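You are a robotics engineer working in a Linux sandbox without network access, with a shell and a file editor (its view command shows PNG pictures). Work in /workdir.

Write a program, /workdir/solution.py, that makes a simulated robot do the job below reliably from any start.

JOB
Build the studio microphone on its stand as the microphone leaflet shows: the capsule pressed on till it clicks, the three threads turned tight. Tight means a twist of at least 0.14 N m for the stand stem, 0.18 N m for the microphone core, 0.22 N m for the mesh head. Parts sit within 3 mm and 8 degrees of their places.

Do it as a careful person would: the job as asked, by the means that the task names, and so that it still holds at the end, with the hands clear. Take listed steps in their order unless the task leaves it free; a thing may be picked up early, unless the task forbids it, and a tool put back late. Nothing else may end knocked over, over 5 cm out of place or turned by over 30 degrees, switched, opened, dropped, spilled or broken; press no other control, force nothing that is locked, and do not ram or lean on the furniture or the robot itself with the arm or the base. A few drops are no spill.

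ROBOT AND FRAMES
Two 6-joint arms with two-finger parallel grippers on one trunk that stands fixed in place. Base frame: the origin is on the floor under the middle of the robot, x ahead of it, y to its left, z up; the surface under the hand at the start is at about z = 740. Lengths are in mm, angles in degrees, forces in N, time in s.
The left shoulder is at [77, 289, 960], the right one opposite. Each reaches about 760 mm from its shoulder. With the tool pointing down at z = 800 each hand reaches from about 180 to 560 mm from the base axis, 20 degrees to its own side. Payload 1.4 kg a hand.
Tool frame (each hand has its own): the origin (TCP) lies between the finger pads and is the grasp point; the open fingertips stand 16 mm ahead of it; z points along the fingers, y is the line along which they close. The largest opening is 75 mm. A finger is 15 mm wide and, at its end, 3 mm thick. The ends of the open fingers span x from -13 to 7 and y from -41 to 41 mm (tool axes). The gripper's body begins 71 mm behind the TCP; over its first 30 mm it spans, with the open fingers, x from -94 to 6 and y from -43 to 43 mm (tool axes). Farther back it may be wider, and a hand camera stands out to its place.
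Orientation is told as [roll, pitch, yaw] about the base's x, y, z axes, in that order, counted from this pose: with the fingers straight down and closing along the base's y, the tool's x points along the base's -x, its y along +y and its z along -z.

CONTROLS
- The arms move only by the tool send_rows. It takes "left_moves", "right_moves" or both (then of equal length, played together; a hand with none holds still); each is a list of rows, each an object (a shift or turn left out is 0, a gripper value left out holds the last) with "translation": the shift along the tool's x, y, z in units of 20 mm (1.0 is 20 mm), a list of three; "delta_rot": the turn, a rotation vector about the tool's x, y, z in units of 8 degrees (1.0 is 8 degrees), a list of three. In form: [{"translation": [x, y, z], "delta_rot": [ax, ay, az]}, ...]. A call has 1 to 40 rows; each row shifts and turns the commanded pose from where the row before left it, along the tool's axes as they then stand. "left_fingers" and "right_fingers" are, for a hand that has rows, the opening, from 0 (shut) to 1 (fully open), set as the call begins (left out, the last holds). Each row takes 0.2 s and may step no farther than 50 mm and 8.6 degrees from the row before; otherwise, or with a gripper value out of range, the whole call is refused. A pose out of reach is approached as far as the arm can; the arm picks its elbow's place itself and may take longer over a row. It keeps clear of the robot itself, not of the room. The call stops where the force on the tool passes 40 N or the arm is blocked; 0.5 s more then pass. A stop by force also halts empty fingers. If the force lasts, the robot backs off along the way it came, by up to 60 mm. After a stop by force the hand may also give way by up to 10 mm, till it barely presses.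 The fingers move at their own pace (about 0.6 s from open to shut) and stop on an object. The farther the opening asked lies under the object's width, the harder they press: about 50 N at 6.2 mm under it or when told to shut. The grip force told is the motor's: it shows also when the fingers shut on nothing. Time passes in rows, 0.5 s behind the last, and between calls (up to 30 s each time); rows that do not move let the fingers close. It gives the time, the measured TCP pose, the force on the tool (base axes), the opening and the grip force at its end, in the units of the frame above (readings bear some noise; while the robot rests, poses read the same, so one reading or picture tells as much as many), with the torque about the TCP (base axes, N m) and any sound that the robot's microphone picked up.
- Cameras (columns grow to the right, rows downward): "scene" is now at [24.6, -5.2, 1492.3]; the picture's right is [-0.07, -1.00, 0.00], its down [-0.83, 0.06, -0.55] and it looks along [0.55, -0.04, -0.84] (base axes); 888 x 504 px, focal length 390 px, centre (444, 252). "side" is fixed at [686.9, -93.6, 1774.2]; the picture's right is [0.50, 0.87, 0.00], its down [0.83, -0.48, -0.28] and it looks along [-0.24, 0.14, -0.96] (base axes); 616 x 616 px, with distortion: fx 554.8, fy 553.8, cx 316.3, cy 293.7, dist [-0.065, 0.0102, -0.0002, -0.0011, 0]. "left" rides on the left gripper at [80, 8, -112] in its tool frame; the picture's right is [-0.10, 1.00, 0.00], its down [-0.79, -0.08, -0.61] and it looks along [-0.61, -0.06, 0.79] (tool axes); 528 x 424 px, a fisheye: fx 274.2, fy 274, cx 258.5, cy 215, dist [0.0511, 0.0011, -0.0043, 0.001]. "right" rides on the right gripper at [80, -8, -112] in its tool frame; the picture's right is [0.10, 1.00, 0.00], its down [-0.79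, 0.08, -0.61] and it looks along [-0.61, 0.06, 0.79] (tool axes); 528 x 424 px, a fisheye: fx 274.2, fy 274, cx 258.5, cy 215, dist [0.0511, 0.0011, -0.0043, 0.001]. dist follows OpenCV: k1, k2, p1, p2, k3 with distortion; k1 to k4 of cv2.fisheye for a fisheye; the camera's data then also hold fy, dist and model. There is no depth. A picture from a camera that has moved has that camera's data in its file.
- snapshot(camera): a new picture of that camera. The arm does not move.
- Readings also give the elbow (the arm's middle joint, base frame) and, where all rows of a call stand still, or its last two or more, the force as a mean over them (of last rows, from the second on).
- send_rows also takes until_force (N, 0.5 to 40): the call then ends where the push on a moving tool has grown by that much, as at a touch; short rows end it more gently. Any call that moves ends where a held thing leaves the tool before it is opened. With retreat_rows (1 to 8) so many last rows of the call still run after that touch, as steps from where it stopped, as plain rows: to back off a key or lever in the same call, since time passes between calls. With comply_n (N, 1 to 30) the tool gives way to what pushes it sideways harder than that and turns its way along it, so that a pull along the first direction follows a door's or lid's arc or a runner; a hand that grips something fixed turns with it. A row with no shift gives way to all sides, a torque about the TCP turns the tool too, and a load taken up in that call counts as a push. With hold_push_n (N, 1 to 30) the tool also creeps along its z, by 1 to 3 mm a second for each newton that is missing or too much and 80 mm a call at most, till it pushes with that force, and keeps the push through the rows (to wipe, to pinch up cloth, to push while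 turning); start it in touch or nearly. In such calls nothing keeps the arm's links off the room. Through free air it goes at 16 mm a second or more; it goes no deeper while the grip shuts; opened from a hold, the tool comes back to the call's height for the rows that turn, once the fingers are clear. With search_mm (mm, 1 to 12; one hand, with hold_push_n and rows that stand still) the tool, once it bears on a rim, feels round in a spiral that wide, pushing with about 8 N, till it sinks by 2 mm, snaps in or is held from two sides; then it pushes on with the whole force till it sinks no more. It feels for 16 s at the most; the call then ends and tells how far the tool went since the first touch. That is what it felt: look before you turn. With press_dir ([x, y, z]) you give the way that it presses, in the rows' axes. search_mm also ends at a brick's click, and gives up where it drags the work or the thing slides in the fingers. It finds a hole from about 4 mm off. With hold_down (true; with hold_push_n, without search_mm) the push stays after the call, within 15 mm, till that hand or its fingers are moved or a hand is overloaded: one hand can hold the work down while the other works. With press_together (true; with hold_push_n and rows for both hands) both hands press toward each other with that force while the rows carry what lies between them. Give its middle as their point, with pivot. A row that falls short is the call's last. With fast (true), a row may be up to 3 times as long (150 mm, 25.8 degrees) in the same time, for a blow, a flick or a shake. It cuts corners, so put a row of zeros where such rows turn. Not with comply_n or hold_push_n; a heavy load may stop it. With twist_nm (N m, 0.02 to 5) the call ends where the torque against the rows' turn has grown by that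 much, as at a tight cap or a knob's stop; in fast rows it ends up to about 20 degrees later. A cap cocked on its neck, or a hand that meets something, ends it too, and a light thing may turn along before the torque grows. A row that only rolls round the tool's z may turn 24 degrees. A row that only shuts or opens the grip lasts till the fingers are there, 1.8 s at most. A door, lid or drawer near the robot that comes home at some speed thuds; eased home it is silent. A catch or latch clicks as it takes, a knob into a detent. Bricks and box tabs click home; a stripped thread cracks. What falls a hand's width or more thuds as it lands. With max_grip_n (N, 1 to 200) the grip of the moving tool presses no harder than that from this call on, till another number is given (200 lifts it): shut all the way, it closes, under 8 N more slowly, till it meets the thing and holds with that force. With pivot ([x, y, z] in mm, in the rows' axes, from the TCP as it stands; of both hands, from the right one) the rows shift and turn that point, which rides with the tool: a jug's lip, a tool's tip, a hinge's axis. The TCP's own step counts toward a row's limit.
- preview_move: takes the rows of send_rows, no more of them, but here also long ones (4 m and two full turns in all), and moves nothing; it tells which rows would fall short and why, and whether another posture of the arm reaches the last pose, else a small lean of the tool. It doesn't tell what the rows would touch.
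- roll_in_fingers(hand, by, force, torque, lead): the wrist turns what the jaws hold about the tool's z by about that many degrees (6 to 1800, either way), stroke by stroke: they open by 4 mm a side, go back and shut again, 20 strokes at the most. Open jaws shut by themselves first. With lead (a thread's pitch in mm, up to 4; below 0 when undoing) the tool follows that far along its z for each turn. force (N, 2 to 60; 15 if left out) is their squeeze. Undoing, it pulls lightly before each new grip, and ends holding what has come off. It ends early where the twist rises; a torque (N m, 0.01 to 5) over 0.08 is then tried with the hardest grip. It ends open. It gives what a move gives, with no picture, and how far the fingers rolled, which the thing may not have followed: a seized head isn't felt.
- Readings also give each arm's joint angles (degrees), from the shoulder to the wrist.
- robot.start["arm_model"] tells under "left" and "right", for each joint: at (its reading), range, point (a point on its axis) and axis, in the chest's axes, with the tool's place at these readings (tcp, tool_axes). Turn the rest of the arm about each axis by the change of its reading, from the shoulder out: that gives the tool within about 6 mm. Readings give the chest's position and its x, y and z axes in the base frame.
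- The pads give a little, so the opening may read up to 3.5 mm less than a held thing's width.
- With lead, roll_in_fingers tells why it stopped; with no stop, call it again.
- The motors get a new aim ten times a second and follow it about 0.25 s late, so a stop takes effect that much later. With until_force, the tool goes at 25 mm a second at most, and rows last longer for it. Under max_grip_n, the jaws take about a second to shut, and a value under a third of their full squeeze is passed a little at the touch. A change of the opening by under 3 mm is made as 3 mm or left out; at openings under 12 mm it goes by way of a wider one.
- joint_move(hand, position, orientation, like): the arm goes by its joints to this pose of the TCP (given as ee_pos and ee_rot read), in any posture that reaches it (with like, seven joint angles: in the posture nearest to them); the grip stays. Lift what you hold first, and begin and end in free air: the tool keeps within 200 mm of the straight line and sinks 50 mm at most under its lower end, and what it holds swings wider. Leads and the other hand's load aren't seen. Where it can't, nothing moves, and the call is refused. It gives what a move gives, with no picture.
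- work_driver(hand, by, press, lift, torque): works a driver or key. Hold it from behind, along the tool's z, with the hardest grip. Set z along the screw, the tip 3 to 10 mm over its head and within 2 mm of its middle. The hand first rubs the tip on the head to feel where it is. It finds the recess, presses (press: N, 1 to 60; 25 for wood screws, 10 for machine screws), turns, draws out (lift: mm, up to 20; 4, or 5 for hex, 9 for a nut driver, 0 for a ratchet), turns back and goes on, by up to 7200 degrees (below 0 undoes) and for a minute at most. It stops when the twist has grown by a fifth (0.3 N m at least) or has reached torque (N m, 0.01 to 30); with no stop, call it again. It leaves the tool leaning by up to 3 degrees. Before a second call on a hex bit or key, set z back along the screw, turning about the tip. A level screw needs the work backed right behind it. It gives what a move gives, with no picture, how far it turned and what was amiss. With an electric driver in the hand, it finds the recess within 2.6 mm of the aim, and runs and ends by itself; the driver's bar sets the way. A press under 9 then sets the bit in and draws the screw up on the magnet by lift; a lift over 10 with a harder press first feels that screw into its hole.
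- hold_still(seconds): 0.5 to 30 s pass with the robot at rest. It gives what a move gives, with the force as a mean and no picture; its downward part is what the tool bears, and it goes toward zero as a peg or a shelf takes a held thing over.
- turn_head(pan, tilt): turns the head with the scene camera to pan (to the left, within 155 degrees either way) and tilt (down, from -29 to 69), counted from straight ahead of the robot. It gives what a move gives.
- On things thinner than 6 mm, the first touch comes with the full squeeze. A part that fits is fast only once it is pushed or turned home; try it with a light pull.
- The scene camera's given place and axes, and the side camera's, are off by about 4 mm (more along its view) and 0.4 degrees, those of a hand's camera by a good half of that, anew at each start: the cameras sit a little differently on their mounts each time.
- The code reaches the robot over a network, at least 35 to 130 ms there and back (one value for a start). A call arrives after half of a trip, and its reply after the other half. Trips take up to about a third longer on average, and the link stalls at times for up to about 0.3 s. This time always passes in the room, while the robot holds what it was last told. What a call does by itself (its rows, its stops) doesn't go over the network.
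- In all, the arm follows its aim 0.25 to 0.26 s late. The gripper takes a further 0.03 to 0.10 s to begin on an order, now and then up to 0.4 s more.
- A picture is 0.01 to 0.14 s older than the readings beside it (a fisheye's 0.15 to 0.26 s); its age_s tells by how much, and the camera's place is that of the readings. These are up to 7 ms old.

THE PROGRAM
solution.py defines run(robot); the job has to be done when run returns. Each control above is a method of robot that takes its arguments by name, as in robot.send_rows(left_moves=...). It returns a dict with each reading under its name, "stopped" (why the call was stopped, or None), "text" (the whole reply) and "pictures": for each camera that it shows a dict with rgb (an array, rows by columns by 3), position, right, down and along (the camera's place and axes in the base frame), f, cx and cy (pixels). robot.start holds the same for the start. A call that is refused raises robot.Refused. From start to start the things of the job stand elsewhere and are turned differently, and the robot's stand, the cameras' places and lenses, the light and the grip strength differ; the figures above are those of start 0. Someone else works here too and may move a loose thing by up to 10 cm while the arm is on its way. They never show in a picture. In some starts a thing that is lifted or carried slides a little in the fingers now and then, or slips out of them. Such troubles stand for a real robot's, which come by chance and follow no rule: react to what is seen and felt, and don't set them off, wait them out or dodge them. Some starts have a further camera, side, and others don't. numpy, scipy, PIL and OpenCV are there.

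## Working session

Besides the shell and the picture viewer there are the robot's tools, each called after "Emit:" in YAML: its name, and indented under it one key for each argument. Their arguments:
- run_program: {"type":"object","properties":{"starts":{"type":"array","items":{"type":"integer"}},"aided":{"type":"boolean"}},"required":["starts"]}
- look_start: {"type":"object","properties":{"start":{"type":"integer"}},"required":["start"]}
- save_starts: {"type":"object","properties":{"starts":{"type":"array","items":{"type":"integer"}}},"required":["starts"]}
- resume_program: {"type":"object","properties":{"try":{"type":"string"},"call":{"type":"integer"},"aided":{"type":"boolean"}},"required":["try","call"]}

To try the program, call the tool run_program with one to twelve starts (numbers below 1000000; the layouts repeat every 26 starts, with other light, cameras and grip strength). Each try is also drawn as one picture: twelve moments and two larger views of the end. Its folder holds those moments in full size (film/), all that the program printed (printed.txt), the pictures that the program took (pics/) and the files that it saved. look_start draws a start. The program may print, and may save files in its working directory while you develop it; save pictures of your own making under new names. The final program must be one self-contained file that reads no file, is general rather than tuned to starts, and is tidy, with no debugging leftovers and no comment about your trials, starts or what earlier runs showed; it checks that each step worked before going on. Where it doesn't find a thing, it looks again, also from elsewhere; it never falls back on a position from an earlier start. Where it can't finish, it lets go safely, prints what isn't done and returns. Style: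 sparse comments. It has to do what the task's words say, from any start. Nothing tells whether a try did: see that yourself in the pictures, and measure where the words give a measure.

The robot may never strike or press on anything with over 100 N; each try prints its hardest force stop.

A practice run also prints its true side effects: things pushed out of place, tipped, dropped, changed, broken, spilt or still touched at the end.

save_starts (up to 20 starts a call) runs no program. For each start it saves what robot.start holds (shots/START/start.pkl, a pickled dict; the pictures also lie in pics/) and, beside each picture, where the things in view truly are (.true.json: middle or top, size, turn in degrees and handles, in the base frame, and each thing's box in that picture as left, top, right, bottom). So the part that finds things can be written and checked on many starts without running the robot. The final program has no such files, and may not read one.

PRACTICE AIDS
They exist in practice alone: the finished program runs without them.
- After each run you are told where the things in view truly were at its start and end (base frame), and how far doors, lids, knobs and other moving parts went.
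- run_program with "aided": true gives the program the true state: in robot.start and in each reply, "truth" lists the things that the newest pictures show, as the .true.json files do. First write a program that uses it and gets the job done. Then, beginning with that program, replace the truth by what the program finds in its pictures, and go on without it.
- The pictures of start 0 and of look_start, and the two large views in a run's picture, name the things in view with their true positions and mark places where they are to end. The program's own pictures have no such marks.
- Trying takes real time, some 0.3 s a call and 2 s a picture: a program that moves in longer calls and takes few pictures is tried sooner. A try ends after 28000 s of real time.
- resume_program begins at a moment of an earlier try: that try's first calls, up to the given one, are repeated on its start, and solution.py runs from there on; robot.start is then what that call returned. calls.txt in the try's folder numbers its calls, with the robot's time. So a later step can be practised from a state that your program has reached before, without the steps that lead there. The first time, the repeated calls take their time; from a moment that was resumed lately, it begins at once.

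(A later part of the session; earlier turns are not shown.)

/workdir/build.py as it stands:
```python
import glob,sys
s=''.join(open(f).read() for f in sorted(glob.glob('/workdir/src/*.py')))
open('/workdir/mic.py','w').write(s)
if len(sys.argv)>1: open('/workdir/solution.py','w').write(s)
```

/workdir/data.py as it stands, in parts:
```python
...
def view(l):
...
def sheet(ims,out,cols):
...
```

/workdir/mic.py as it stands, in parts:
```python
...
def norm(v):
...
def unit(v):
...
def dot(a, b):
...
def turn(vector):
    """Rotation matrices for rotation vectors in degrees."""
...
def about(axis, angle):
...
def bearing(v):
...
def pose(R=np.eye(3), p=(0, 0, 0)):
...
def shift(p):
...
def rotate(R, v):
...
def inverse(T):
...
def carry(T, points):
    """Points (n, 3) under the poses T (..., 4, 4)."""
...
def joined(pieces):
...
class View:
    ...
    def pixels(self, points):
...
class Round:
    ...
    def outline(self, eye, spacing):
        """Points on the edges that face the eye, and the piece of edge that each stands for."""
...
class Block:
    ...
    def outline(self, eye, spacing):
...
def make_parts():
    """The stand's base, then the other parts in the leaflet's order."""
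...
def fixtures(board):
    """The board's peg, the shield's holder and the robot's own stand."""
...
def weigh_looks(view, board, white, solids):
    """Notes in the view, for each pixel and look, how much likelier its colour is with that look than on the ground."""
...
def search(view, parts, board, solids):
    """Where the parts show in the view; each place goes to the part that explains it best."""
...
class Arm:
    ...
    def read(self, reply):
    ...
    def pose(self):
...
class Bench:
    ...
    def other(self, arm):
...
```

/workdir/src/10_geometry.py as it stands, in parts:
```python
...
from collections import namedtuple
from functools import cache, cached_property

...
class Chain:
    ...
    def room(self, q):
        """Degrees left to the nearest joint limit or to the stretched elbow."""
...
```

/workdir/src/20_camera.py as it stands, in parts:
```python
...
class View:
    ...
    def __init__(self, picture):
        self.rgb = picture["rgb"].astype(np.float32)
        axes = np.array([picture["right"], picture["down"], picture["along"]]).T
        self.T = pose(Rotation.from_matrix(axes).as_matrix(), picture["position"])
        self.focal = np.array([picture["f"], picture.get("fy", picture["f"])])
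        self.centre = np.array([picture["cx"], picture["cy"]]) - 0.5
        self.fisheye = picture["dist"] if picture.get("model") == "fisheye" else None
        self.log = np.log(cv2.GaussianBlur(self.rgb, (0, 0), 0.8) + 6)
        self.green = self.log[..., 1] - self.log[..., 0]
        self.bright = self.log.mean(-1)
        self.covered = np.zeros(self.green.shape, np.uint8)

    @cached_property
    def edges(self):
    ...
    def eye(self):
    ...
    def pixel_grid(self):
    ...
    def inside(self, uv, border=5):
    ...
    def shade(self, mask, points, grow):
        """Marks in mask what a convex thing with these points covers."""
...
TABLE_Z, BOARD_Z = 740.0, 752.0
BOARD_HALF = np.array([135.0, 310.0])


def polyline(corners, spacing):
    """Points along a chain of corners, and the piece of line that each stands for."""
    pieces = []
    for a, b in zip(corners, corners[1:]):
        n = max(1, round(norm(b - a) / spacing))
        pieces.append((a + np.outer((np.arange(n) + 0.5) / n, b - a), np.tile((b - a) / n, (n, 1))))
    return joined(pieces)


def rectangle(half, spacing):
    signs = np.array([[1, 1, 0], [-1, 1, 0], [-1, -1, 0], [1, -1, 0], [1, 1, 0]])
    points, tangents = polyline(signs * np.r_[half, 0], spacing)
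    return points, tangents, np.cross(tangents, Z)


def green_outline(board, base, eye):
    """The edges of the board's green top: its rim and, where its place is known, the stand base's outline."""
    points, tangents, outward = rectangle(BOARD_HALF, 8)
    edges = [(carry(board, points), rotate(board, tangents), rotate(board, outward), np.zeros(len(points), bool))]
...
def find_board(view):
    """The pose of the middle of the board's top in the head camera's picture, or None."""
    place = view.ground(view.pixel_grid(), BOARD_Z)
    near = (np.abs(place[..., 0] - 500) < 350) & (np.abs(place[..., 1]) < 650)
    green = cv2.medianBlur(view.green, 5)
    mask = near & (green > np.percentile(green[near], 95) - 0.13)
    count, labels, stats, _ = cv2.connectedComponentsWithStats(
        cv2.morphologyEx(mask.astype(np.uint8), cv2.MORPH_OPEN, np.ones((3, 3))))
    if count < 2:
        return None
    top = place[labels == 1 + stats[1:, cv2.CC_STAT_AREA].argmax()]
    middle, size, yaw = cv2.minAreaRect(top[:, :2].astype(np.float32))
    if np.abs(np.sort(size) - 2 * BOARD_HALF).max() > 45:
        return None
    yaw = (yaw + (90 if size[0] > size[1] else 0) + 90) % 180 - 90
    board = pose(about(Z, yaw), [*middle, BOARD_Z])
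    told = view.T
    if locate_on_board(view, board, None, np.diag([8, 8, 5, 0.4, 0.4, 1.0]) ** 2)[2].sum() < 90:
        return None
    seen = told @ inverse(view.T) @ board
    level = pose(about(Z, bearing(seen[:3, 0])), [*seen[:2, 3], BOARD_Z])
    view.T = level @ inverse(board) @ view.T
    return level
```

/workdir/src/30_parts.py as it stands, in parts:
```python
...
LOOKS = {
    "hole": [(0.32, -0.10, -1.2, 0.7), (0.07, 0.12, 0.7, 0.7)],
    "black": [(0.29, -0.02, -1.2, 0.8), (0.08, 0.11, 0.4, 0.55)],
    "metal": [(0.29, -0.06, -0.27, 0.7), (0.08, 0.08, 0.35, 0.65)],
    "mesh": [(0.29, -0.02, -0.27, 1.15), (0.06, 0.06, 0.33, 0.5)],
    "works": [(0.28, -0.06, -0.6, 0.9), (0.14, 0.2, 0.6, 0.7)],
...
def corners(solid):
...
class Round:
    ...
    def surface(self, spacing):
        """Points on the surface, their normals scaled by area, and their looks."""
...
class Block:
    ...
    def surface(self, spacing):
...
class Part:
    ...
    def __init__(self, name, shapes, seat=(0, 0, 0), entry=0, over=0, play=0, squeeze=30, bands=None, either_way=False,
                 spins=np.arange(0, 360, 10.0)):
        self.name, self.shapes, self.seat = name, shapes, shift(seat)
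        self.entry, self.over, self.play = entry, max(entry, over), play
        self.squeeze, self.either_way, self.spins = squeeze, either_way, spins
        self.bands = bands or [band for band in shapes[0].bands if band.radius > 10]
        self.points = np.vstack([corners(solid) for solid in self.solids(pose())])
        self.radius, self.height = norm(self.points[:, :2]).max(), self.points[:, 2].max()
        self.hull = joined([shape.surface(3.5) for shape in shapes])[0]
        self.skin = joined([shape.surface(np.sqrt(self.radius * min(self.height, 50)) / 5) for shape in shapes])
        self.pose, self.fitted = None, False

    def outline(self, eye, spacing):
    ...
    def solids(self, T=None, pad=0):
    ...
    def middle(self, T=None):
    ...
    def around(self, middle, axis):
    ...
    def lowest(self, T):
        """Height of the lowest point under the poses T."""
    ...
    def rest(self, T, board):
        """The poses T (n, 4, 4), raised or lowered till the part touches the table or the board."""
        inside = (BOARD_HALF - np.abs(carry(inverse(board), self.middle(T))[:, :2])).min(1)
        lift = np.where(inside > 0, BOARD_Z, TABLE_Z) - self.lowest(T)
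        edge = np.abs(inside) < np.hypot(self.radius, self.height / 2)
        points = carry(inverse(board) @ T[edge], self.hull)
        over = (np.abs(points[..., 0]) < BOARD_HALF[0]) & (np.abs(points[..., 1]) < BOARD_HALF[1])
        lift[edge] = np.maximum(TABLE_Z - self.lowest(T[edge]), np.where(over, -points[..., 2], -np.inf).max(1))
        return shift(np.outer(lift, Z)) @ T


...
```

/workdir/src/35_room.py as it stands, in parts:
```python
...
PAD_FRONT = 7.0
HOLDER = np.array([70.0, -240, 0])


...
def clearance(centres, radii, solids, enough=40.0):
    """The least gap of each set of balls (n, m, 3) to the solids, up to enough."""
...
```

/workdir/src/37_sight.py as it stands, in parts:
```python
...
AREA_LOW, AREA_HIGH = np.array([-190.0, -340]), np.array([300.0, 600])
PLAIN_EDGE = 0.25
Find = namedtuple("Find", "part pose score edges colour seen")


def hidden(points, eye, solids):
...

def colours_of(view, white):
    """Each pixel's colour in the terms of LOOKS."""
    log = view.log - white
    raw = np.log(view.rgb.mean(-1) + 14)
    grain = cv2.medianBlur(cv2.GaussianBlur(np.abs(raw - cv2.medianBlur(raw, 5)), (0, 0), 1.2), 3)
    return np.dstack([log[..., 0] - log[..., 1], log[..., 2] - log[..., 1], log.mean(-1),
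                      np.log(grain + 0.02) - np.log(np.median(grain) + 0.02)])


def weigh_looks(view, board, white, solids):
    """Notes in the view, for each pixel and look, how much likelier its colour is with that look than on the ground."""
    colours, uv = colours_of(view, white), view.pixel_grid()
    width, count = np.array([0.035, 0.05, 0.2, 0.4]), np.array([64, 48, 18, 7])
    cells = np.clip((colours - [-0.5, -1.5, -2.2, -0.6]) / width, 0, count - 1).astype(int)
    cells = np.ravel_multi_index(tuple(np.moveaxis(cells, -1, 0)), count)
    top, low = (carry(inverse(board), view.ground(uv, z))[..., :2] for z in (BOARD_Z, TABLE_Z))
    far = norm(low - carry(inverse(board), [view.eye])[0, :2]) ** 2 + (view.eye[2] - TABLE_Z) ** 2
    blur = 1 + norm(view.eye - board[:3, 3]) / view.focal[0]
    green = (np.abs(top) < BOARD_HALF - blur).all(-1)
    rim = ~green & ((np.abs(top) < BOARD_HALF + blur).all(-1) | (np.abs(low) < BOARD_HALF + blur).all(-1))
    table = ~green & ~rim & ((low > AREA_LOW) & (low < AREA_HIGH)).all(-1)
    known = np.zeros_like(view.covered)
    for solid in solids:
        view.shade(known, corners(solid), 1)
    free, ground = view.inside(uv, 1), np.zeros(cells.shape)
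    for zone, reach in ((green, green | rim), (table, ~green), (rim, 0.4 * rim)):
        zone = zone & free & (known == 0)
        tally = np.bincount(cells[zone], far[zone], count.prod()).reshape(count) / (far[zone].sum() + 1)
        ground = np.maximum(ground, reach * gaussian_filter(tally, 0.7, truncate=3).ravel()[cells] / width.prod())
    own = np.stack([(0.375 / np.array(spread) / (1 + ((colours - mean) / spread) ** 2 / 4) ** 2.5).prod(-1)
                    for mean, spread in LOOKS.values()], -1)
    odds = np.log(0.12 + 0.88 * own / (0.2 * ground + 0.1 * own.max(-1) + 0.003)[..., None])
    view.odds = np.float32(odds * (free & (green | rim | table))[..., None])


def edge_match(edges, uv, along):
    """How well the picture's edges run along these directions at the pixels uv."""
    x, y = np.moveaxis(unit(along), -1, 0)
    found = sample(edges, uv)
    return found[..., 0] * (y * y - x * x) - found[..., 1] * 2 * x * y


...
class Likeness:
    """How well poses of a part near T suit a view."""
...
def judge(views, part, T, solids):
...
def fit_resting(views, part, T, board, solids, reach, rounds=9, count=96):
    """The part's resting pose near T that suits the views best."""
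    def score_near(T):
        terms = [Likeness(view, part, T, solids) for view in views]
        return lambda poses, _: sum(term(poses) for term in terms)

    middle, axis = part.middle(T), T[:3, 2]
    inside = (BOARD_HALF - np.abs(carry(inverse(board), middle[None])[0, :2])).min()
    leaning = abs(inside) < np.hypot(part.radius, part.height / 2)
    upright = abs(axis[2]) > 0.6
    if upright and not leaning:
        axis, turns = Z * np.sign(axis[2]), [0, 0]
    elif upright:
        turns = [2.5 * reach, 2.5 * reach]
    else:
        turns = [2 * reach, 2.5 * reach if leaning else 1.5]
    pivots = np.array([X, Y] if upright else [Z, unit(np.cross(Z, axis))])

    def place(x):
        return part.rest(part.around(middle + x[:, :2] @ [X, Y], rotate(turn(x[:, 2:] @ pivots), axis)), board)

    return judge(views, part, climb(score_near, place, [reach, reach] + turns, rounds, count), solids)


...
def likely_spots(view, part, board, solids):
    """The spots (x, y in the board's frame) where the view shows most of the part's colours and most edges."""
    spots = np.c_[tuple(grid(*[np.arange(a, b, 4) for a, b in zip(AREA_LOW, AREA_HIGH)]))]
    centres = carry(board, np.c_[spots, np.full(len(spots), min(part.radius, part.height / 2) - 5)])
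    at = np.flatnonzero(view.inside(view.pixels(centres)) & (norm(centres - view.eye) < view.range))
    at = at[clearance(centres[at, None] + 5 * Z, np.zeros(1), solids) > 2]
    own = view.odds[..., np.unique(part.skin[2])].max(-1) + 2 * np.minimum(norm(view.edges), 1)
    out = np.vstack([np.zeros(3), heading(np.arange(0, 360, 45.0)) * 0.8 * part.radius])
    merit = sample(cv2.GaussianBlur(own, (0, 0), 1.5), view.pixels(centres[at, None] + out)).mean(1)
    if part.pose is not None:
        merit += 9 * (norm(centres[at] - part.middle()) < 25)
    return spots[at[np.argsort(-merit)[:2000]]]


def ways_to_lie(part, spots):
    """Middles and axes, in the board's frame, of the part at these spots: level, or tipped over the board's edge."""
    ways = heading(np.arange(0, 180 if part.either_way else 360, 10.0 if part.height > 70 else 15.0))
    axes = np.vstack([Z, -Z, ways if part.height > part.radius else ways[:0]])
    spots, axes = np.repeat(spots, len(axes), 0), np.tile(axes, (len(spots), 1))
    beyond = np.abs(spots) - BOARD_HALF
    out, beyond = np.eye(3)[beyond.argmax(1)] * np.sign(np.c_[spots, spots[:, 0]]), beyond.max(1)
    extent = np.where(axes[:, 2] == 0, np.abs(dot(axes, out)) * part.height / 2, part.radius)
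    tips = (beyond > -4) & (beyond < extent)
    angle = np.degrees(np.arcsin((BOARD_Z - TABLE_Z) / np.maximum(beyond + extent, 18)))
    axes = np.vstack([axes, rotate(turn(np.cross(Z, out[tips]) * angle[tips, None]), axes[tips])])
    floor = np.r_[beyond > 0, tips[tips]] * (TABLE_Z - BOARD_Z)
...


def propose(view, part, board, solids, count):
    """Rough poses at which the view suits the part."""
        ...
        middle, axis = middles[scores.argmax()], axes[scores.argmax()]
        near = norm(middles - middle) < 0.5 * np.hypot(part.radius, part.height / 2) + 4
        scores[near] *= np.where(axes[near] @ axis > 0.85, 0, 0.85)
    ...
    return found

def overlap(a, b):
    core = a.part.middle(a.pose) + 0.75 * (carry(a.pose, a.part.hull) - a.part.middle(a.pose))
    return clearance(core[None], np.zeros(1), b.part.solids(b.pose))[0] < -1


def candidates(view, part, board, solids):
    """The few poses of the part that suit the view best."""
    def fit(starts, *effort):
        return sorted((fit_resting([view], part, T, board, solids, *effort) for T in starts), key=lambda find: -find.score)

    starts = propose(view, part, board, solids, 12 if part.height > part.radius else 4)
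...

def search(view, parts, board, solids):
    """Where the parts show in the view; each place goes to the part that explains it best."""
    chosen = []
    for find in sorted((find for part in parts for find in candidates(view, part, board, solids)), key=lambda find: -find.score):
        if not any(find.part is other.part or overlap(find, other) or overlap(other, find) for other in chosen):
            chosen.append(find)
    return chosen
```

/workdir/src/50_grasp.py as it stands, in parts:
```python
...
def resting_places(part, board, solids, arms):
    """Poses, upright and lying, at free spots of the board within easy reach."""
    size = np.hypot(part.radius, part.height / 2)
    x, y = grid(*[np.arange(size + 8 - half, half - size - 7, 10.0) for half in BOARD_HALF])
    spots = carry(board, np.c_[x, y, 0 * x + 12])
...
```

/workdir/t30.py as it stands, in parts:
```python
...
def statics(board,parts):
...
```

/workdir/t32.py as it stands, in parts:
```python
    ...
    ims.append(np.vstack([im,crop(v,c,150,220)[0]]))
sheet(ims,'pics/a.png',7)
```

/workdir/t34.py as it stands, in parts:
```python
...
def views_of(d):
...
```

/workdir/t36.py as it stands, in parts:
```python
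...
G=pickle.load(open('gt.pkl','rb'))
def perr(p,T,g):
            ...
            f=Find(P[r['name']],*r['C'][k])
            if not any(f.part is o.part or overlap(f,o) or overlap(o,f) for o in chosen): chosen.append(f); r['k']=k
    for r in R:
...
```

```bash
cd /workdir; python3 - <<'EOF'
s=open('src/20_camera.py').read()
s=s.replace('''BOARD_HALF = np.array([135.0, 310.0])
''','''BOARD_HALF = np.array([135.0, 310.0])
# In the board's frame: the middle of the stand's base and of the shield's holder.
STAND, HOLDER = np.array([10.0, 0, 0]), np.array([70.0, -240, 0])
STAND_RADIUS, STAND_HEIGHT = 72.0, 14.0


def relief(xy):
    """The nearest step in the ground, at the board's rim or the stand's: how far beyond it these spots of the
    board's frame are, the way down it, and the levels above and below."""
    rim, out = np.abs(xy) - BOARD_HALF, xy - STAND[:2]
    stand = np.abs(norm(out) - STAND_RADIUS) < np.abs(rim.max(-1))
    way = np.where(stand[..., None], unit(out), np.eye(2)[rim.argmax(-1)] * np.sign(xy))
    return (np.where(stand, norm(out) - STAND_RADIUS, rim.max(-1)), way @ [X, Y], stand * STAND_HEIGHT,
            ~stand * (TABLE_Z - BOARD_Z))


def level(xy):
    on_board = (np.abs(xy[..., 0]) < BOARD_HALF[0]) & (np.abs(xy[..., 1]) < BOARD_HALF[1])
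    on_stand = (xy[..., 0] - STAND[0]) ** 2 + (xy[..., 1] - STAND[1]) ** 2 < STAND_RADIUS ** 2
    return on_stand * STAND_HEIGHT + ~on_board * (TABLE_Z - BOARD_Z)
''')
s=s.replace('''    level = pose(about(Z, bearing(seen[:3, 0])), [*seen[:2, 3], BOARD_Z])
    view.T = level @ inverse(board) @ view.T
    return level''','''    flat = pose(about(Z, bearing(seen[:3, 0])), [*seen[:2, 3], BOARD_Z])
    view.T = flat @ inverse(board) @ view.T
    return flat''')
open('src/20_camera.py','w').write(s)
s=open('src/35_room.py').read()
s=s.replace("HOLDER = np.array([70.0, -240, 0])\n","")
open('src/35_room.py','w').write(s)
s=open('src/30_parts.py').read()
a=s.index('        """The poses T (n, 4, 4), raised'); b=s.index('        return shift(np.outer(lift, Z)) @ T')
s=s[:a]+'''        """The poses T (n, 4, 4), raised or lowered till the part touches the ground."""
        local = inverse(board) @ T
        beyond, _, above, below = relief(self.middle(local)[:, :2])
        lift = np.where(beyond < 0, above, below) - self.lowest(local)
        edge = np.abs(beyond) < self.size
        points = carry(local[edge], self.hull)
        lift[edge] = (level(points) - points[..., 2]).max(1)
'''+s[b:]
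s=s.replace("        self.hull = joined([shape.surface(3.5) for shape in shapes])[0]\n","        self.size = np.hypot(self.radius, self.height / 2)\n        self.hull = np.vstack([self.points, joined([shape.surface(4) for shape in shapes])[0]])\n")
open('src/30_parts.py','w').write(s)
s=open('src/50_grasp.py').read()
s=s.replace("    size = np.hypot(part.radius, part.height / 2)\n","    size = part.size\n")
open('src/50_grasp.py','w').write(s)

s=open('src/37_sight.py').read()
s=s.replace('''    inside = (BOARD_HALF - np.abs(carry(inverse(board), middle[None])[0, :2])).min()
    leaning = abs(inside) < np.hypot(part.radius, part.height / 2)
''','''    leaning = abs(relief(carry(inverse(board), middle[None])[0, :2])[0]) < part.size
''')
s=s.replace("0.5 * np.hypot(part.radius, part.height / 2) + 4","part.size / 2 + 4")
a=s.index('    beyond = np.abs(spots) - BOARD_HALF'); b=s.index('def propose')
s=s[:a]+'''    beyond, out, above, below = relief(spots)
    extent = np.where(axes[:, 2] == 0, np.abs(dot(axes, out)) * part.height / 2, part.radius)
    tips = (beyond > -4) & (beyond < extent)
    angle = np.degrees(np.arcsin((above - below) / np.maximum(beyond + extent, 18)))
    axes = np.vstack([axes, rotate(turn(np.cross(Z, out[tips]) * angle[tips, None]), axes[tips])])
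    floor = np.r_[np.where(beyond < 0, above, below), below[tips]]
    return np.c_[np.vstack([spots, spots[tips]]), floor - part.lowest(part.around(np.zeros(3), axes))], axes


'''+s[b:]
s=s.replace("np.c_[spots, np.full(len(spots), min(part.radius, part.height / 2) - 5)]","np.c_[spots, level(spots) + min(part.radius, part.height / 2)]")
s=s.replace("clearance(centres[at, None] + 5 * Z, np.zeros(1), solids) > 2","clearance(centres[at, None], np.zeros(1), solids) > 2")
a=s.index('    top, low = (carry(inverse(board), view.ground'); b=s.index('def edge_match')
s=s[:a]+'''    top, low, high = (carry(inverse(board), view.ground(uv, z))[..., :2] for z in (BOARD_Z, TABLE_Z, BOARD_Z + STAND_HEIGHT))
    far = norm(low - carry(inverse(board), [view.eye])[0, :2]) ** 2 + (view.eye[2] - TABLE_Z) ** 2
    blur = 1 + norm(view.eye - board[:3, 3]) / view.focal[0]
    stand = np.minimum(norm(top - STAND[:2]), norm(high - STAND[:2])) < STAND_RADIUS + blur
    green = (np.abs(top) < BOARD_HALF - blur).all(-1)
    rim = ~green & ((np.abs(top) < BOARD_HALF + blur).all(-1) | (np.abs(low) < BOARD_HALF + blur).all(-1))
    table = ~green & ~rim & ((low > AREA_LOW) & (low < AREA_HIGH)).all(-1)
    known = view.covered.copy()
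    for solid in solids:
        if len(solid.half) == 3 or solid.half[0] < STAND_RADIUS:
            view.shade(known, corners(solid), 1)
    free, ground = view.inside(uv, 1) & (known == 0), np.zeros(cells.shape)
    for zone, reach in ((green & ~stand, ~table), (table, ~green), (rim, 0.4 * rim), (stand, 4.0 * stand)):
        tally = np.bincount(cells[zone & free], far[zone & free], count.prod()) / (far[zone & free].sum() + 1)
        density = gaussian_filter(tally.reshape(count), 0.7, truncate=3).ravel() / width.prod()
        ground = np.maximum(ground, reach * density[cells])
    own = np.stack([(0.375 / np.array(spread) / (1 + ((colours - mean) / spread) ** 2 / 4) ** 2.5).prod(-1)
                    for mean, spread in LOOKS.values()], -1)
    odds = np.log(0.12 + 0.88 * own / (0.2 * ground + 0.1 * own.max(-1) + 0.003)[..., None])
    view.odds = np.float32(odds * (free & (green | rim | table))[..., None])


'''+s[b:]
s=s.replace('''def overlap(a, b):
    core = a.part.middle(a.pose) + 0.75 * (carry(a.pose, a.part.hull) - a.part.middle(a.pose))
    return clearance(core[None], np.zeros(1), b.part.solids(b.pose))[0] < -1
''','''def clashes(part, T, solids):
    inner = part.middle(T) + 0.75 * (carry(T, part.hull) - part.middle(T))
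    return clearance(inner[None], np.zeros(1), [solid._replace(pad=0) for solid in solids])[0] < -1


def overlap(a, b):
    return clashes(a.part, a.pose, b.part.solids(b.pose)) or clashes(b.part, b.pose, a.part.solids(a.pose))
''')
s=s.replace(" or overlap(find, other) or overlap(other, find) for"," or overlap(find, other) for")
s=s.replace('''        return sorted((fit_resting([view], part, T, board, solids, *effort) for T in starts), key=lambda find: -find.score)
''','''        finds = [fit_resting([view], part, T, board, solids, *effort) for T in starts]
        return sorted((find for find in finds if not clashes(part, find.pose, solids)), key=lambda find: -find.score)
''')
open('src/37_sight.py','w').write(s)
EOF
sed -i 's/ or overlap(o,f) for/ for/' t36.py
python3 build.py; time python3 t36.py head; time python3 t36.py close
```

```text
0/0 stand stem d797 none | true 3 2 sc 53 e 0.27 c 0.80 seen 1.00
3/0 stand stem d961 675mm 58deg sc 61 e 0.81 c 0.03 seen 0.49 | true 1 4 sc 77 e 0.41 c 0.57 seen 1.00
3/0 mesh head d1010 0mm 178deg sc 523 e 1.12 c 1.02 seen 1.00 | true 1 1 sc 468 e 1.18 c 0.50 seen 1.00
1/0 stand stem d844 389mm 73deg sc 117 e 0.56 c 0.66 seen 1.00 | true 2 1 sc 110 e 0.53 c 0.77 seen 1.00
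11/0 stand stem d813 308mm 45deg sc 129 e 0.53 c 0.79 seen 1.00 | true 8 16 sc 92 e 0.44 c 0.66 seen 1.00
13/0 stand stem d897 566mm 97deg sc 9 e 0.47 c -0.07 seen 0.20 | true 1 2 sc 37 e 0.29 c 0.41 seen 1.00
14/0 stand stem d821 none | true 3 3 sc 41 e 0.39 c 0.13 seen 1.00
18/0 stand stem d904 none | true 3 2 sc 80 e 0.34 c 0.76 seen 1.00
18/0 microphone core d849 615mm 33deg sc 106 e 0.89 c 0.00 seen 0.42 | true 5 3 sc 133 e 0.42 c 0.30 seen 1.00
2/0 stand stem d868 226mm 96deg sc 151 e 0.58 c 0.98 seen 1.00 | true 3 2 sc 114 e 0.50 c 0.81 seen 1.00
21/0 stand stem d874 none | true 3 2 sc 70 e 0.28 c 0.81 seen 1.00
21/0 capsule d1022 3mm 85deg sc 134 e 1.06 c 0.48 seen 1.00 | true 2 3 sc 95 e 0.87 c -0.34 seen 1.00
41/0 stand stem d881 none | true 3 4 sc 43 e 0.29 c 0.47 seen 1.00
5/0 stand stem d817 252mm 150deg sc 73 e 0.40 c 0.68 seen 1.00 | true 3 3 sc 71 e 0.51 c 0.17 seen 1.00
14 of 91 time 5.689006677040687
1/7 microphone core d228 114mm 100deg sc 46 e 0.40 c -0.04 seen 0.92 | true 1 2 sc 148 e 0.61 c 0.09 seen 1.00
13/6 rubber damper d170 10mm 12deg sc 125 e 1.18 c -0.72 seen 1.00 | true 5 6 sc 140 e 1.29 c -0.73 seen 1.00
14/17 mesh head d235 33mm 91deg sc 102 e 0.52 c 0.03 seen 1.00 | true 2 0 sc 90 e 0.59 c -0.43 seen 1.00
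18/14 trim ring d214 25mm 0deg sc 285 e 1.15 c 1.26 seen 1.00 | true 21 0 sc -25 e 0.21 c -0.92 seen 1.00
18/18 mesh head d173 16mm 91deg sc 239 e 0.87 c 0.30 seen 1.00 | true 1 3 sc 141 e 0.70 c -0.13 seen 1.00
2/4 stand stem d171 24mm 177deg sc 108 e 0.75 c -0.16 seen 1.00 | true 4 4 sc 94 e 0.74 c 0.10 seen 1.00
21/6 microphone core d172 7mm 9deg sc 85 e 0.47 c 0.01 seen 1.00 | true 0 0 sc 219 e 0.82 c 0.09 seen 1.00
4/3 stand stem d232 20mm 178deg sc 115 e 0.71 c 0.48 seen 1.00 | true 2 3 sc 108 e 0.74 c 0.82 seen 1.00
5/6 sleeve d173 22mm 36deg sc 47 e 0.49 c -0.64 seen 0.98 | true 1 0 sc 193 e 0.96 c -0.70 seen 1.00
9 of 172 time 0.9318787900880835
real	0m41.707s
user	1m14.023s
sys	0m2.333s

real	1m43.889s
user	3m6.231s
sys	0m4.725s
```

```bash
cd /workdir; cat > t37.py <<'EOF'
from t36 import *
ims=[]; S={d['s']:i for i,d in enumerate(D)}
for a in sys.argv[1:]:
    s,j=a.split('/'); i=S[int(s)]; j=int(j); d=D[i]; v=views_of(d)[j]; parts=make_parts(); board=d['board']; St=statics(board,parts); weigh_looks(v,board,v.white,St)
    v.range=520 if j else 1300
    F=search(v,parts[1:-1],board,St)
    al=v.odds[...,list(LOOKS).index('metal')]; two=[]
    for im in (v.rgb[...,::-1].astype(np.uint8),np.dstack([al*50+120]*3).astype(np.uint8)):
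        im=cv2.resize(im,None,fx=2,fy=2)
        for f in F:
            uv=v.pixels(carry(f.pose,f.part.outline(carry(inverse(f.pose),[v.eye])[0],4)[0]))*2+.5
            if not two:
                for u in uv: cv2.circle(im,tuple(u.round().astype(int)),0,(255,0,255),-1)
                cv2.putText(im,f.part.name.split()[-1]+' %.0f'%f.score,tuple(uv.min(0).astype(int)),0,.4,(0,255,255))
        if j==0:
            c=(v.pixels(board[:3,3]+[0,60,0])*2).astype(int); im=cv2.getRectSubPix(im,(800,400),tuple(map(float,c)))
        two.append(im)
    ims.append(np.hstack(two))
sheet(ims,'pics/a.png',1)
EOF
python3 t37.py 1/0 11/0 2/0
```

```text
(no output)
```

View /workdir/pics/a.png

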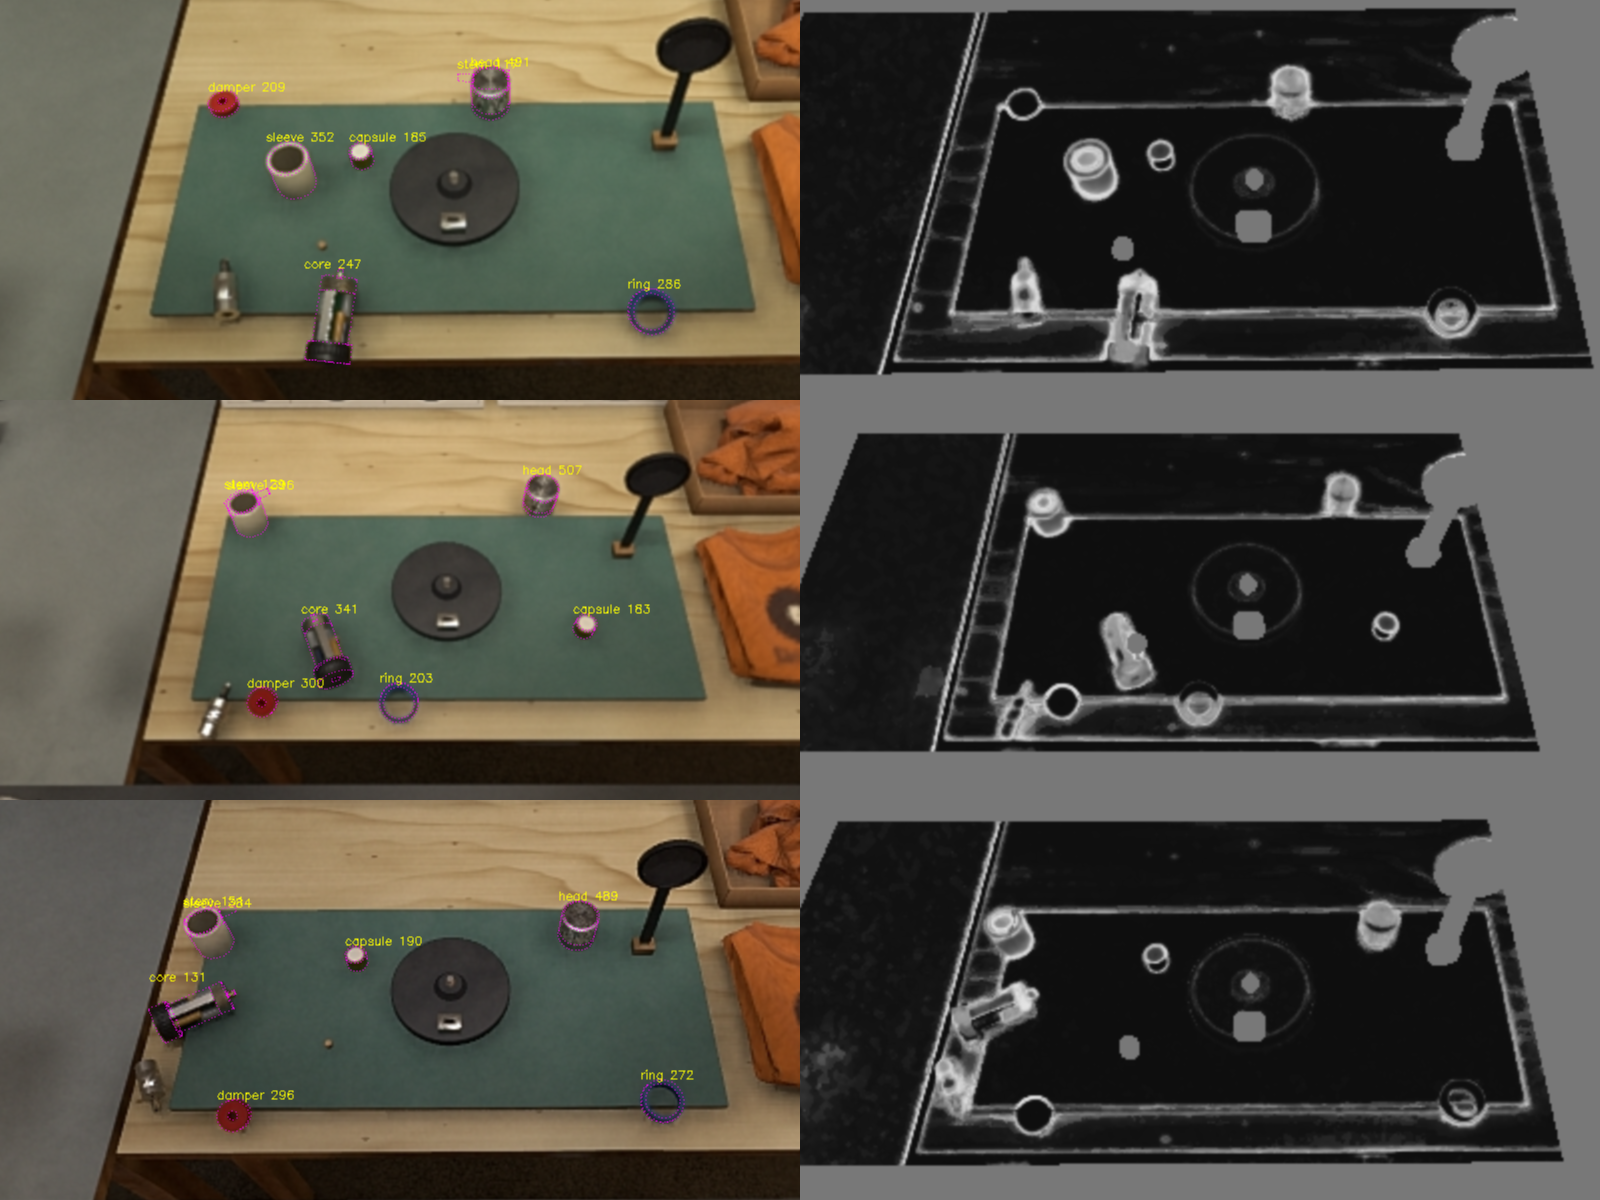

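```bash
cd /workdir; python3 - <<'EOF'
s=open('src/37_sight.py').read()
a=s.index('def overlap'); b=s.index('def candidates')
s=s[:a]+s[b:]
a=s.index('def search')
s=s[:a]+'''def search(view, parts, board, solids):
    """The likely poses of each part that shows in the view. What one part explains is blanked out for the rest."""
    view, chosen = copy(view), {}
    pending = {part: candidates(view, part, board, solids) for part in parts}
    while any(pending.values()):
        best = max((finds[0] for finds in pending.values() if finds), key=lambda find: find.score)
        part = best.part
        if best.score < FAINT:
            break
        if judge([view], part, best.pose, solids).score < 0.75 * best.score or clashes(part, best.pose, solids):
            pending[part] = candidates(view, part, board, solids)
            continue
        chosen[part], solids = pending.pop(part), solids + part.solids(best.pose)
        taken = np.zeros_like(view.covered)
        for solid in part.solids(best.pose):
            view.shade(taken, corners(solid), 2)
        view.odds, view.edges = (np.where(taken[..., None], 0, values) for values in (view.odds, view.edges))
    return chosen


class Layout:
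    """What is known of the board and the things on it."""

    def __init__(self, board):
        self.board = board
        self.base, *self.parts = make_parts()
        self.shield = self.parts[-1]
        self.base.pose, self.base.fitted, self.base_doubt = board @ shift(STAND), True, 1.5
        self.shield.pose = board @ shift(HOLDER)

    def solids(self, *without):
        """The fixtures and all parts but the given ones; a part seen only from afar gets more room."""
        found = fixtures(self.board)
        for part in [self.base] + self.parts:
            if part.pose is not None and part not in without:
                far = min((norm(view.eye - part.middle()) for view in part.views), default=0)
                found += part.solids(pad=0 if part.fitted else far / 150)
        return found

    def shows(self, view, part):
        """Whether the part would show in the view, if it lay where it is believed to."""
        return (part.pose is not None and norm(part.middle() - view.eye) < view.range - 20
                and Likeness(view, part, part.pose, self.solids(part) + view.screens).seen > 0.6)

    def update(self, view):
        """Brings the places of the loose parts up to date with the view."""
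        loose = [part for part in self.parts[:-1] if not part.fitted and not part.held]
        fixed = self.solids(*loose) + view.screens
        weigh_looks(view, self.board, fixed)
        expected = [part for part in loose if self.shows(view, part)]
        found = search(view, loose, self.board, fixed)
        for part in loose:
            finds = found.get(part)
            if finds and (part.pose is None or finds[0].score > CLEAR or part in expected and view.fisheye
                          or norm(part.middle(finds[0].pose) - part.middle()) < part.size):
                others = [solid for other in found if other is not part for solid in other.solids(found[other][0].pose)]
                self._place(part, finds, view, fixed + others)
            elif part in expected and view.fisheye:
                part.lose()

    def _place(self, part, finds, view, solids):
        """Takes the find that also suits the earlier views best, unless the part has been moved since."""
        best, near = finds[0], part.pose is not None and norm(part.middle(finds[0].pose) - part.middle()) < part.size + 10
        if near and part.views:
            views = sorted(part.views, key=lambda old: norm(old.eye - part.middle()))[:3] + [view]
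            starts = [part.pose] + [find.pose for find in finds[:3] if find.score > 0.5 * best.score]
            joint = max((fit_resting(views, part, T, self.board, solids, 1.2, 6, 64) for T in starts),
                        key=lambda find: find.score)
            if fit_resting([view], part, joint.pose, self.board, solids, 0.8, 3, 64).score > 0.5 * best.score:
                part.pose, part.views = joint.pose, views
                return
        part.pose, part.views = best.pose, [view]
'''
s=s.replace("PLAIN_EDGE = 0.25\n","PLAIN_EDGE = 0.25\n# Scores from which a find counts at all, and from which it overrules what was believed.\nFAINT, CLEAR = 45, 150\n")
s=s.replace("def weigh_looks(view, board, white, solids):","def weigh_looks(view, board, solids):").replace("colours_of(view, white), view.pixel_grid()","colours_of(view), view.pixel_grid()").replace("def colours_of(view, white):","def colours_of(view):").replace("log = view.log - white","log = view.log - view.white")
open('src/37_sight.py','w').write(s)
s=open('src/10_geometry.py').read()
s=s.replace("from functools","from copy import copy\nfrom functools")
open('src/10_geometry.py','w').write(s)
s=open('src/30_parts.py').read()
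s=s.replace("        self.pose, self.fitted = None, False\n","        self.pose, self.views, self.held, self.fitted = None, [], False, False\n\n    def lose(self):\n        self.pose, self.views = None, []\n")
open('src/30_parts.py','w').write(s)
s=open('src/20_camera.py').read()
s=s.replace("        self.covered = np.zeros(self.green.shape, np.uint8)\n","        self.covered = np.zeros(self.green.shape, np.uint8)\n        self.range, self.screens, self.white = 330 if self.fisheye else 1300, [], None\n")
open('src/20_camera.py','w').write(s)
EOF
python3 build.py; cat > t38.py <<'EOF'
from t36 import *
def seq(i):
    d=D[i]; V=views_of(d); L=Layout(d['board']); out=[]; t0=time.time()
    for j,v in enumerate(V):
        what=d['log'][j].get('what','head')
        if what=='survey': v.range=520
        L.update(v); s=''
        for p in L.parts[:-1]:
            g=G.get((i,j,p.name))
            if g is None: continue
            if p.pose is None: s+=' [%s LOST]'%p.name.split()[-1]; continue
            e=perr(p,p.pose,g); lim=(3,8) if what==p.name else (10,35)
            if e[0]>lim[0] or e[1]>lim[1]: s+=' [%s%s %.0fmm %.0fdeg sc%.0f]'%('*'*(what==p.name),p.name.split()[-1],*e,judge([p.views[-1]],p,p.pose,[]).score)
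        if s: out.append('%d/%d %s:%s'%(d['s'],j,what.split()[-1],s))
    return out+['   %.1fs per view'%((time.time()-t0)/len(V))]
if __name__=='__main__':
    I=[i for i,d in enumerate(D) if len(sys.argv)<2 or str(d['s']) in sys.argv]
    with mp.Pool(2) as P:
        for o in P.imap(seq,I): print('\n'.join(o),flush=True)
EOF
time python3 t38.py > t38.out 2>&1; cat t38.out
```

```text
multiprocessing.pool.RemoteTraceback: 
"""
Traceback (most recent call last):
  File "/workdir/t38.py", line 3, in seq
    d=D[i]; V=views_of(d); L=Layout(d['board']); out=[]; t0=time.time()
              ~~~~~~~~^^^
  File "/workdir/t34.py", line 9, in views_of
    v=view(l)
  File "/workdir/data.py", line 9, in view
    v=View(l['pic']); v.T=l['T'].copy(); return v
  File "/workdir/mic.py", line 237, in __init__
    self.range, self.screens, self.white = 330 if self.fisheye else 1300, [], None
                                                  ^^^^^^^^^^^^
ValueError: The truth value of an array with more than one element is ambiguous. Use a.any() or a.all()
"""

The above exception was the direct cause of the following exception:

Traceback (most recent call last):
  File "/workdir/t38.py", line 19, in <module>
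    for o in P.imap(seq,I): print('\n'.join(o),flush=True)
             ~~~~~~^^^^^^^
ValueError: The truth value of an array with more than one element is ambiguous. Use a.any() or a.all()
real	0m0.536s
user	0m0.482s
sys	0m0.146s
```

```bash
cd /workdir; sed -i 's/self.fisheye = picture\["dist"\] if/self.fisheye = list(picture["dist"]) if/' src/20_camera.py; python3 build.py; time python3 t38.py > t38.out 2>&1; cat t38.out
```

```text
Still running in the background as job /tmp/bash_jobs.1000/f9e0b1d892d5 (pid 5286).
```

```bash
cd /workdir; cat /tmp/bash_jobs.1000/f9e0b1d892d5/rc 2>/dev/null; ps aux | grep t38 | head -5; cat t38.out
```

```text
agent     5420  0.0  0.0   4320  2680 ?        S    21:57   0:00 grep t38
0/0 head: [stem 543mm 31deg sc32]
0/1 survey: [stem 543mm 31deg sc32]
0/2 survey: [stem 543mm 31deg sc32]
0/3 stem: [*stem 543mm 31deg sc32]
0/4 stem: [*stem 543mm 31deg sc32]
0/5 damper: [stem 543mm 31deg sc32]
0/6 damper: [stem 543mm 31deg sc32]
0/7 core: [stem 543mm 31deg sc32]
0/8 core: [stem 543mm 31deg sc32] [sleeve 117mm 87deg sc196]
0/9 sleeve: [stem 543mm 31deg sc32] [ring 286mm 75deg sc167]
0/10 sleeve: [stem 543mm 31deg sc32] [ring 286mm 75deg sc167]
0/11 survey: [stem 412mm 82deg sc44] [sleeve 27mm 13deg sc112]
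0/12 survey: [stem LOST] [sleeve 27mm 13deg sc112]
0/13 ring: [stem LOST] [sleeve 27mm 13deg sc112]
0/14 ring: [sleeve 27mm 13deg sc112]
0/15 capsule: [sleeve 21mm 11deg sc184] [ring 301mm 74deg sc154] [head 225mm 89deg sc195]
0/16 capsule: [sleeve 526mm 14deg sc231] [ring 298mm 34deg sc246] [head LOST]
0/17 head: [sleeve 526mm 14deg sc231]
0/18 head: [sleeve 526mm 14deg sc231] [*head 22mm 0deg sc182]
   7.4s per view
3/0 head: [stem 659mm 121deg sc40] [head 0mm 179deg sc525]
3/1 survey: [stem 659mm 121deg sc40] [head 1mm 179deg sc373]
3/2 survey: [stem 659mm 121deg sc40] [head 1mm 179deg sc289]
3/3 stem: [*stem 659mm 121deg sc40] [head 1mm 179deg sc289]
3/4 stem: [*stem 659mm 121deg sc40] [head 1mm 179deg sc289]
3/5 damper: [stem 659mm 121deg sc40] [head 1mm 179deg sc289]
3/6 damper: [stem 659mm 121deg sc40] [head 1mm 179deg sc289]
3/7 core: [stem 659mm 121deg sc40] [sleeve 384mm 87deg sc177] [head 1mm 179deg sc289]
3/8 core: [stem 659mm 121deg sc40] [sleeve 299mm 89deg sc198] [head 1mm 179deg sc289]
3/9 sleeve: [stem 659mm 121deg sc40] [head 1mm 179deg sc289]
3/10 sleeve: [stem 659mm 121deg sc40] [head 0mm 180deg sc281]
3/11 survey: [stem 659mm 121deg sc40] [head 0mm 180deg sc134]
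3/12 survey: [stem 659mm 121deg sc40] [head 0mm 179deg sc355]
3/13 ring: [stem 659mm 121deg sc40] [head 0mm 179deg sc355]
3/14 ring: [stem 659mm 121deg sc40] [head 0mm 179deg sc132]
3/15 capsule: [stem 659mm 121deg sc40] [head 0mm 179deg sc132]
3/16 capsule: [stem 659mm 121deg sc40] [head 0mm 179deg sc132]
   9.0s per view
1/6 damper: [head 467mm 91deg sc152]
1/7 core: [head 467mm 91deg sc152]
1/8 core: [head 467mm 91deg sc152]
1/9 sleeve: [head 467mm 91deg sc152]
1/10 sleeve: [stem 61mm 89deg sc152] [head 467mm 91deg sc152]
1/11 capsule: [stem 199mm 97deg sc84] [head 12mm 90deg sc168]
1/12 capsule: [stem 199mm 97deg sc84]
1/13 survey: [stem 199mm 97deg sc84] [sleeve 493mm 89deg sc198]
1/14 survey: [stem 119mm 18deg sc71]
1/15 ring: [stem 119mm 18deg sc71]
1/16 ring: [stem 119mm 18deg sc71]
1/17 head: [stem 119mm 18deg sc71]
1/18 head: [stem 119mm 18deg sc71]
   8.1s per view
11/0 head: [stem 16mm 17deg sc102]
11/5 damper: [stem 64mm 168deg sc8]
11/6 core: [stem 64mm 168deg sc8] [head 423mm 91deg sc184]
11/7 core: [stem 64mm 168deg sc8] [head 449mm 92deg sc61]
11/8 sleeve: [stem 64mm 168deg sc8] [head 484mm 93deg sc151]
11/9 sleeve: [stem 64mm 168deg sc8] [head 506mm 85deg sc214]
11/10 ring: [stem 64mm 168deg sc8] [sleeve 241mm 88deg sc201] [head 506mm 85deg sc214]
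11/11 ring: [stem 64mm 168deg sc8] [sleeve LOST] [head 506mm 85deg sc214]
11/12 survey: [stem 64mm 168deg sc8] [sleeve 593mm 89deg sc83]
11/13 survey: [stem 64mm 168deg sc8] [sleeve 593mm 89deg sc83]
11/14 capsule: [stem 64mm 168deg sc8] [sleeve LOST]
11/15 capsule: [stem 64mm 168deg sc8] [sleeve LOST] [ring 218mm 52deg sc185] [*capsule 48mm 0deg sc169]
11/16 head: [stem 64mm 168deg sc8] [sleeve LOST] [ring 218mm 52deg sc185]
11/17 head: [stem 64mm 168deg sc8] [sleeve LOST] [ring 218mm 52deg sc185]
   9.0s per view
13/0 head: [stem 568mm 168deg sc37]
13/1 survey: [stem 568mm 168deg sc37]
13/2 survey: [stem 568mm 168deg sc37] [sleeve 540mm 90deg sc381]
13/3 stem: [*stem 568mm 168deg sc37] [sleeve 540mm 90deg sc381]
13/4 stem: [*stem 568mm 168deg sc37] [sleeve 540mm 90deg sc381]
13/5 damper: [stem 568mm 168deg sc37] [sleeve 540mm 90deg sc381]
13/6 damper: [stem 568mm 168deg sc37] [sleeve 540mm 90deg sc381]
13/7 core: [stem 568mm 168deg sc37] [sleeve 542mm 89deg sc367]
13/8 core: [stem 568mm 168deg sc37] [sleeve 542mm 89deg sc367]
13/9 sleeve: [stem 568mm 168deg sc37]
13/10 sleeve: [stem 568mm 168deg sc37]
13/11 survey: [stem 568mm 168deg sc37]
13/12 survey: [stem 568mm 168deg sc37] [sleeve 539mm 89deg sc349] [head 406mm 7deg sc111]
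13/13 ring: [stem 568mm 168deg sc37] [sleeve 412mm 90deg sc188] [head 203mm 89deg sc100]
13/14 ring: [stem 568mm 168deg sc37] [sleeve 412mm 90deg sc188]
13/15 capsule: [stem 568mm 168deg sc37] [sleeve 412mm 90deg sc188]
13/16 capsule: [stem 568mm 168deg sc37] [sleeve 412mm 90deg sc188]
13/17 head: [stem 568mm 168deg sc37] [sleeve 613mm 88deg sc204]
13/18 head: [stem LOST] [sleeve 608mm 75deg sc109]
   8.0s per view
14/0 head: [stem 664mm 157deg sc40] [core 14mm 8deg sc148]
14/1 survey: [stem 664mm 157deg sc40]
14/2 survey: [stem 664mm 157deg sc40]
14/3 stem: [*stem 664mm 157deg sc40]
14/4 stem: [*stem 664mm 157deg sc40]
14/5 damper: [stem 664mm 157deg sc40]
14/6 damper: [stem 664mm 157deg sc40]
14/7 sleeve: [stem 664mm 157deg sc40]
14/8 sleeve: [stem 664mm 157deg sc40]
14/9 survey: [stem 664mm 157deg sc40]
14/10 survey: [stem 664mm 157deg sc40]
14/11 core: [stem 664mm 157deg sc40]
14/12 core: [stem 664mm 157deg sc40]
14/13 ring: [stem 664mm 157deg sc40] [sleeve 569mm 86deg sc180]
14/14 ring: [stem 664mm 157deg sc40] [sleeve 569mm 86deg sc180]
14/15 capsule: [stem 664mm 157deg sc40] [sleeve 569mm 86deg sc180]
14/16 capsule: [stem 664mm 157deg sc40] [sleeve 569mm 86deg sc180] [head 392mm 89deg sc170]
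14/17 head: [stem 664mm 157deg sc40] [sleeve 487mm 90deg sc170] [*head 392mm 89deg sc170]
   7.0s per view
18/14 ring: [core 436mm 148deg sc196] [*ring 25mm 0deg sc278]
18/15 capsule: [core 436mm 148deg sc196]
18/16 capsule: [core 436mm 148deg sc196]
18/17 head: [core 436mm 148deg sc196]
18/18 head: [core 436mm 148deg sc196] [ring 311mm 19deg sc163] [*head 16mm 91deg sc239]
   7.0s per view
2/1 survey: [head 525mm 90deg sc151]
2/4 stem: [*stem 3mm 3deg sc47]
2/7 core: [head 398mm 100deg sc160]
2/8 core: [stem 58mm 123deg sc90] [head 398mm 100deg sc160]
2/9 sleeve: [stem 58mm 123deg sc90] [head 398mm 100deg sc160]
2/10 sleeve: [stem 58mm 123deg sc90] [head 398mm 100deg sc160]
2/11 capsule: [stem 58mm 123deg sc90] [head 398mm 100deg sc160]
2/12 capsule: [stem 58mm 123deg sc90] [head 398mm 100deg sc160]
2/13 survey: [stem 58mm 123deg sc90] [sleeve 604mm 90deg sc180]
2/14 survey: [stem 58mm 123deg sc90] [sleeve 604mm 90deg sc180]
2/15 ring: [stem 58mm 123deg sc90] [sleeve LOST]
2/16 ring: [stem 58mm 123deg sc90] [sleeve LOST]
2/17 head: [stem 58mm 123deg sc90] [core 614mm 53deg sc202] [sleeve LOST] [ring 342mm 20deg sc197]
   6.8s per view
20/10 survey: [sleeve 285mm 84deg sc173]
20/11 core: [sleeve LOST]
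20/13 ring: [sleeve 498mm 81deg sc175]
20/14 ring: [sleeve LOST]
20/15 capsule: [sleeve 224mm 44deg sc70]
20/16 capsule: [sleeve 399mm 75deg sc173]
20/17 head: [sleeve 527mm 89deg sc174] [ring 188mm 35deg sc176]
20/18 head: [sleeve 394mm 23deg sc176] [ring 188mm 35deg sc176] [head LOST]
   7.7s per view
21/0 head: [capsule 3mm 85deg sc134]
21/1 survey: [capsule 4mm 58deg sc138]
21/2 survey: [core 403mm 147deg sc139] [capsule 5mm 60deg sc100] [head 201mm 87deg sc193]
21/3 stem: [capsule 5mm 60deg sc100] [head 201mm 87deg sc193]
21/4 stem: [capsule 5mm 60deg sc100] [head 460mm 91deg sc223]
21/5 core: [sleeve 210mm 90deg sc200] [capsule 5mm 60deg sc76] [head 460mm 91deg sc223]
21/6 core: [capsule 5mm 60deg sc76]
21/7 sleeve: [capsule 5mm 60deg sc76]
21/8 sleeve: [capsule 5mm 60deg sc76]
21/10 survey: [sleeve 561mm 90deg sc163]
21/11 damper: [sleeve 561mm 90deg sc163]
21/12 damper: [sleeve 561mm 90deg sc163] [head 155mm 90deg sc224]
21/13 ring: [sleeve 561mm 90deg sc163] [head 155mm 90deg sc224]
21/14 ring: [sleeve 561mm 90deg sc163] [head LOST]
21/15 head: [sleeve 360mm 88deg sc137]
21/16 head: [sleeve 360mm 88deg sc137]
   7.3s per view
```

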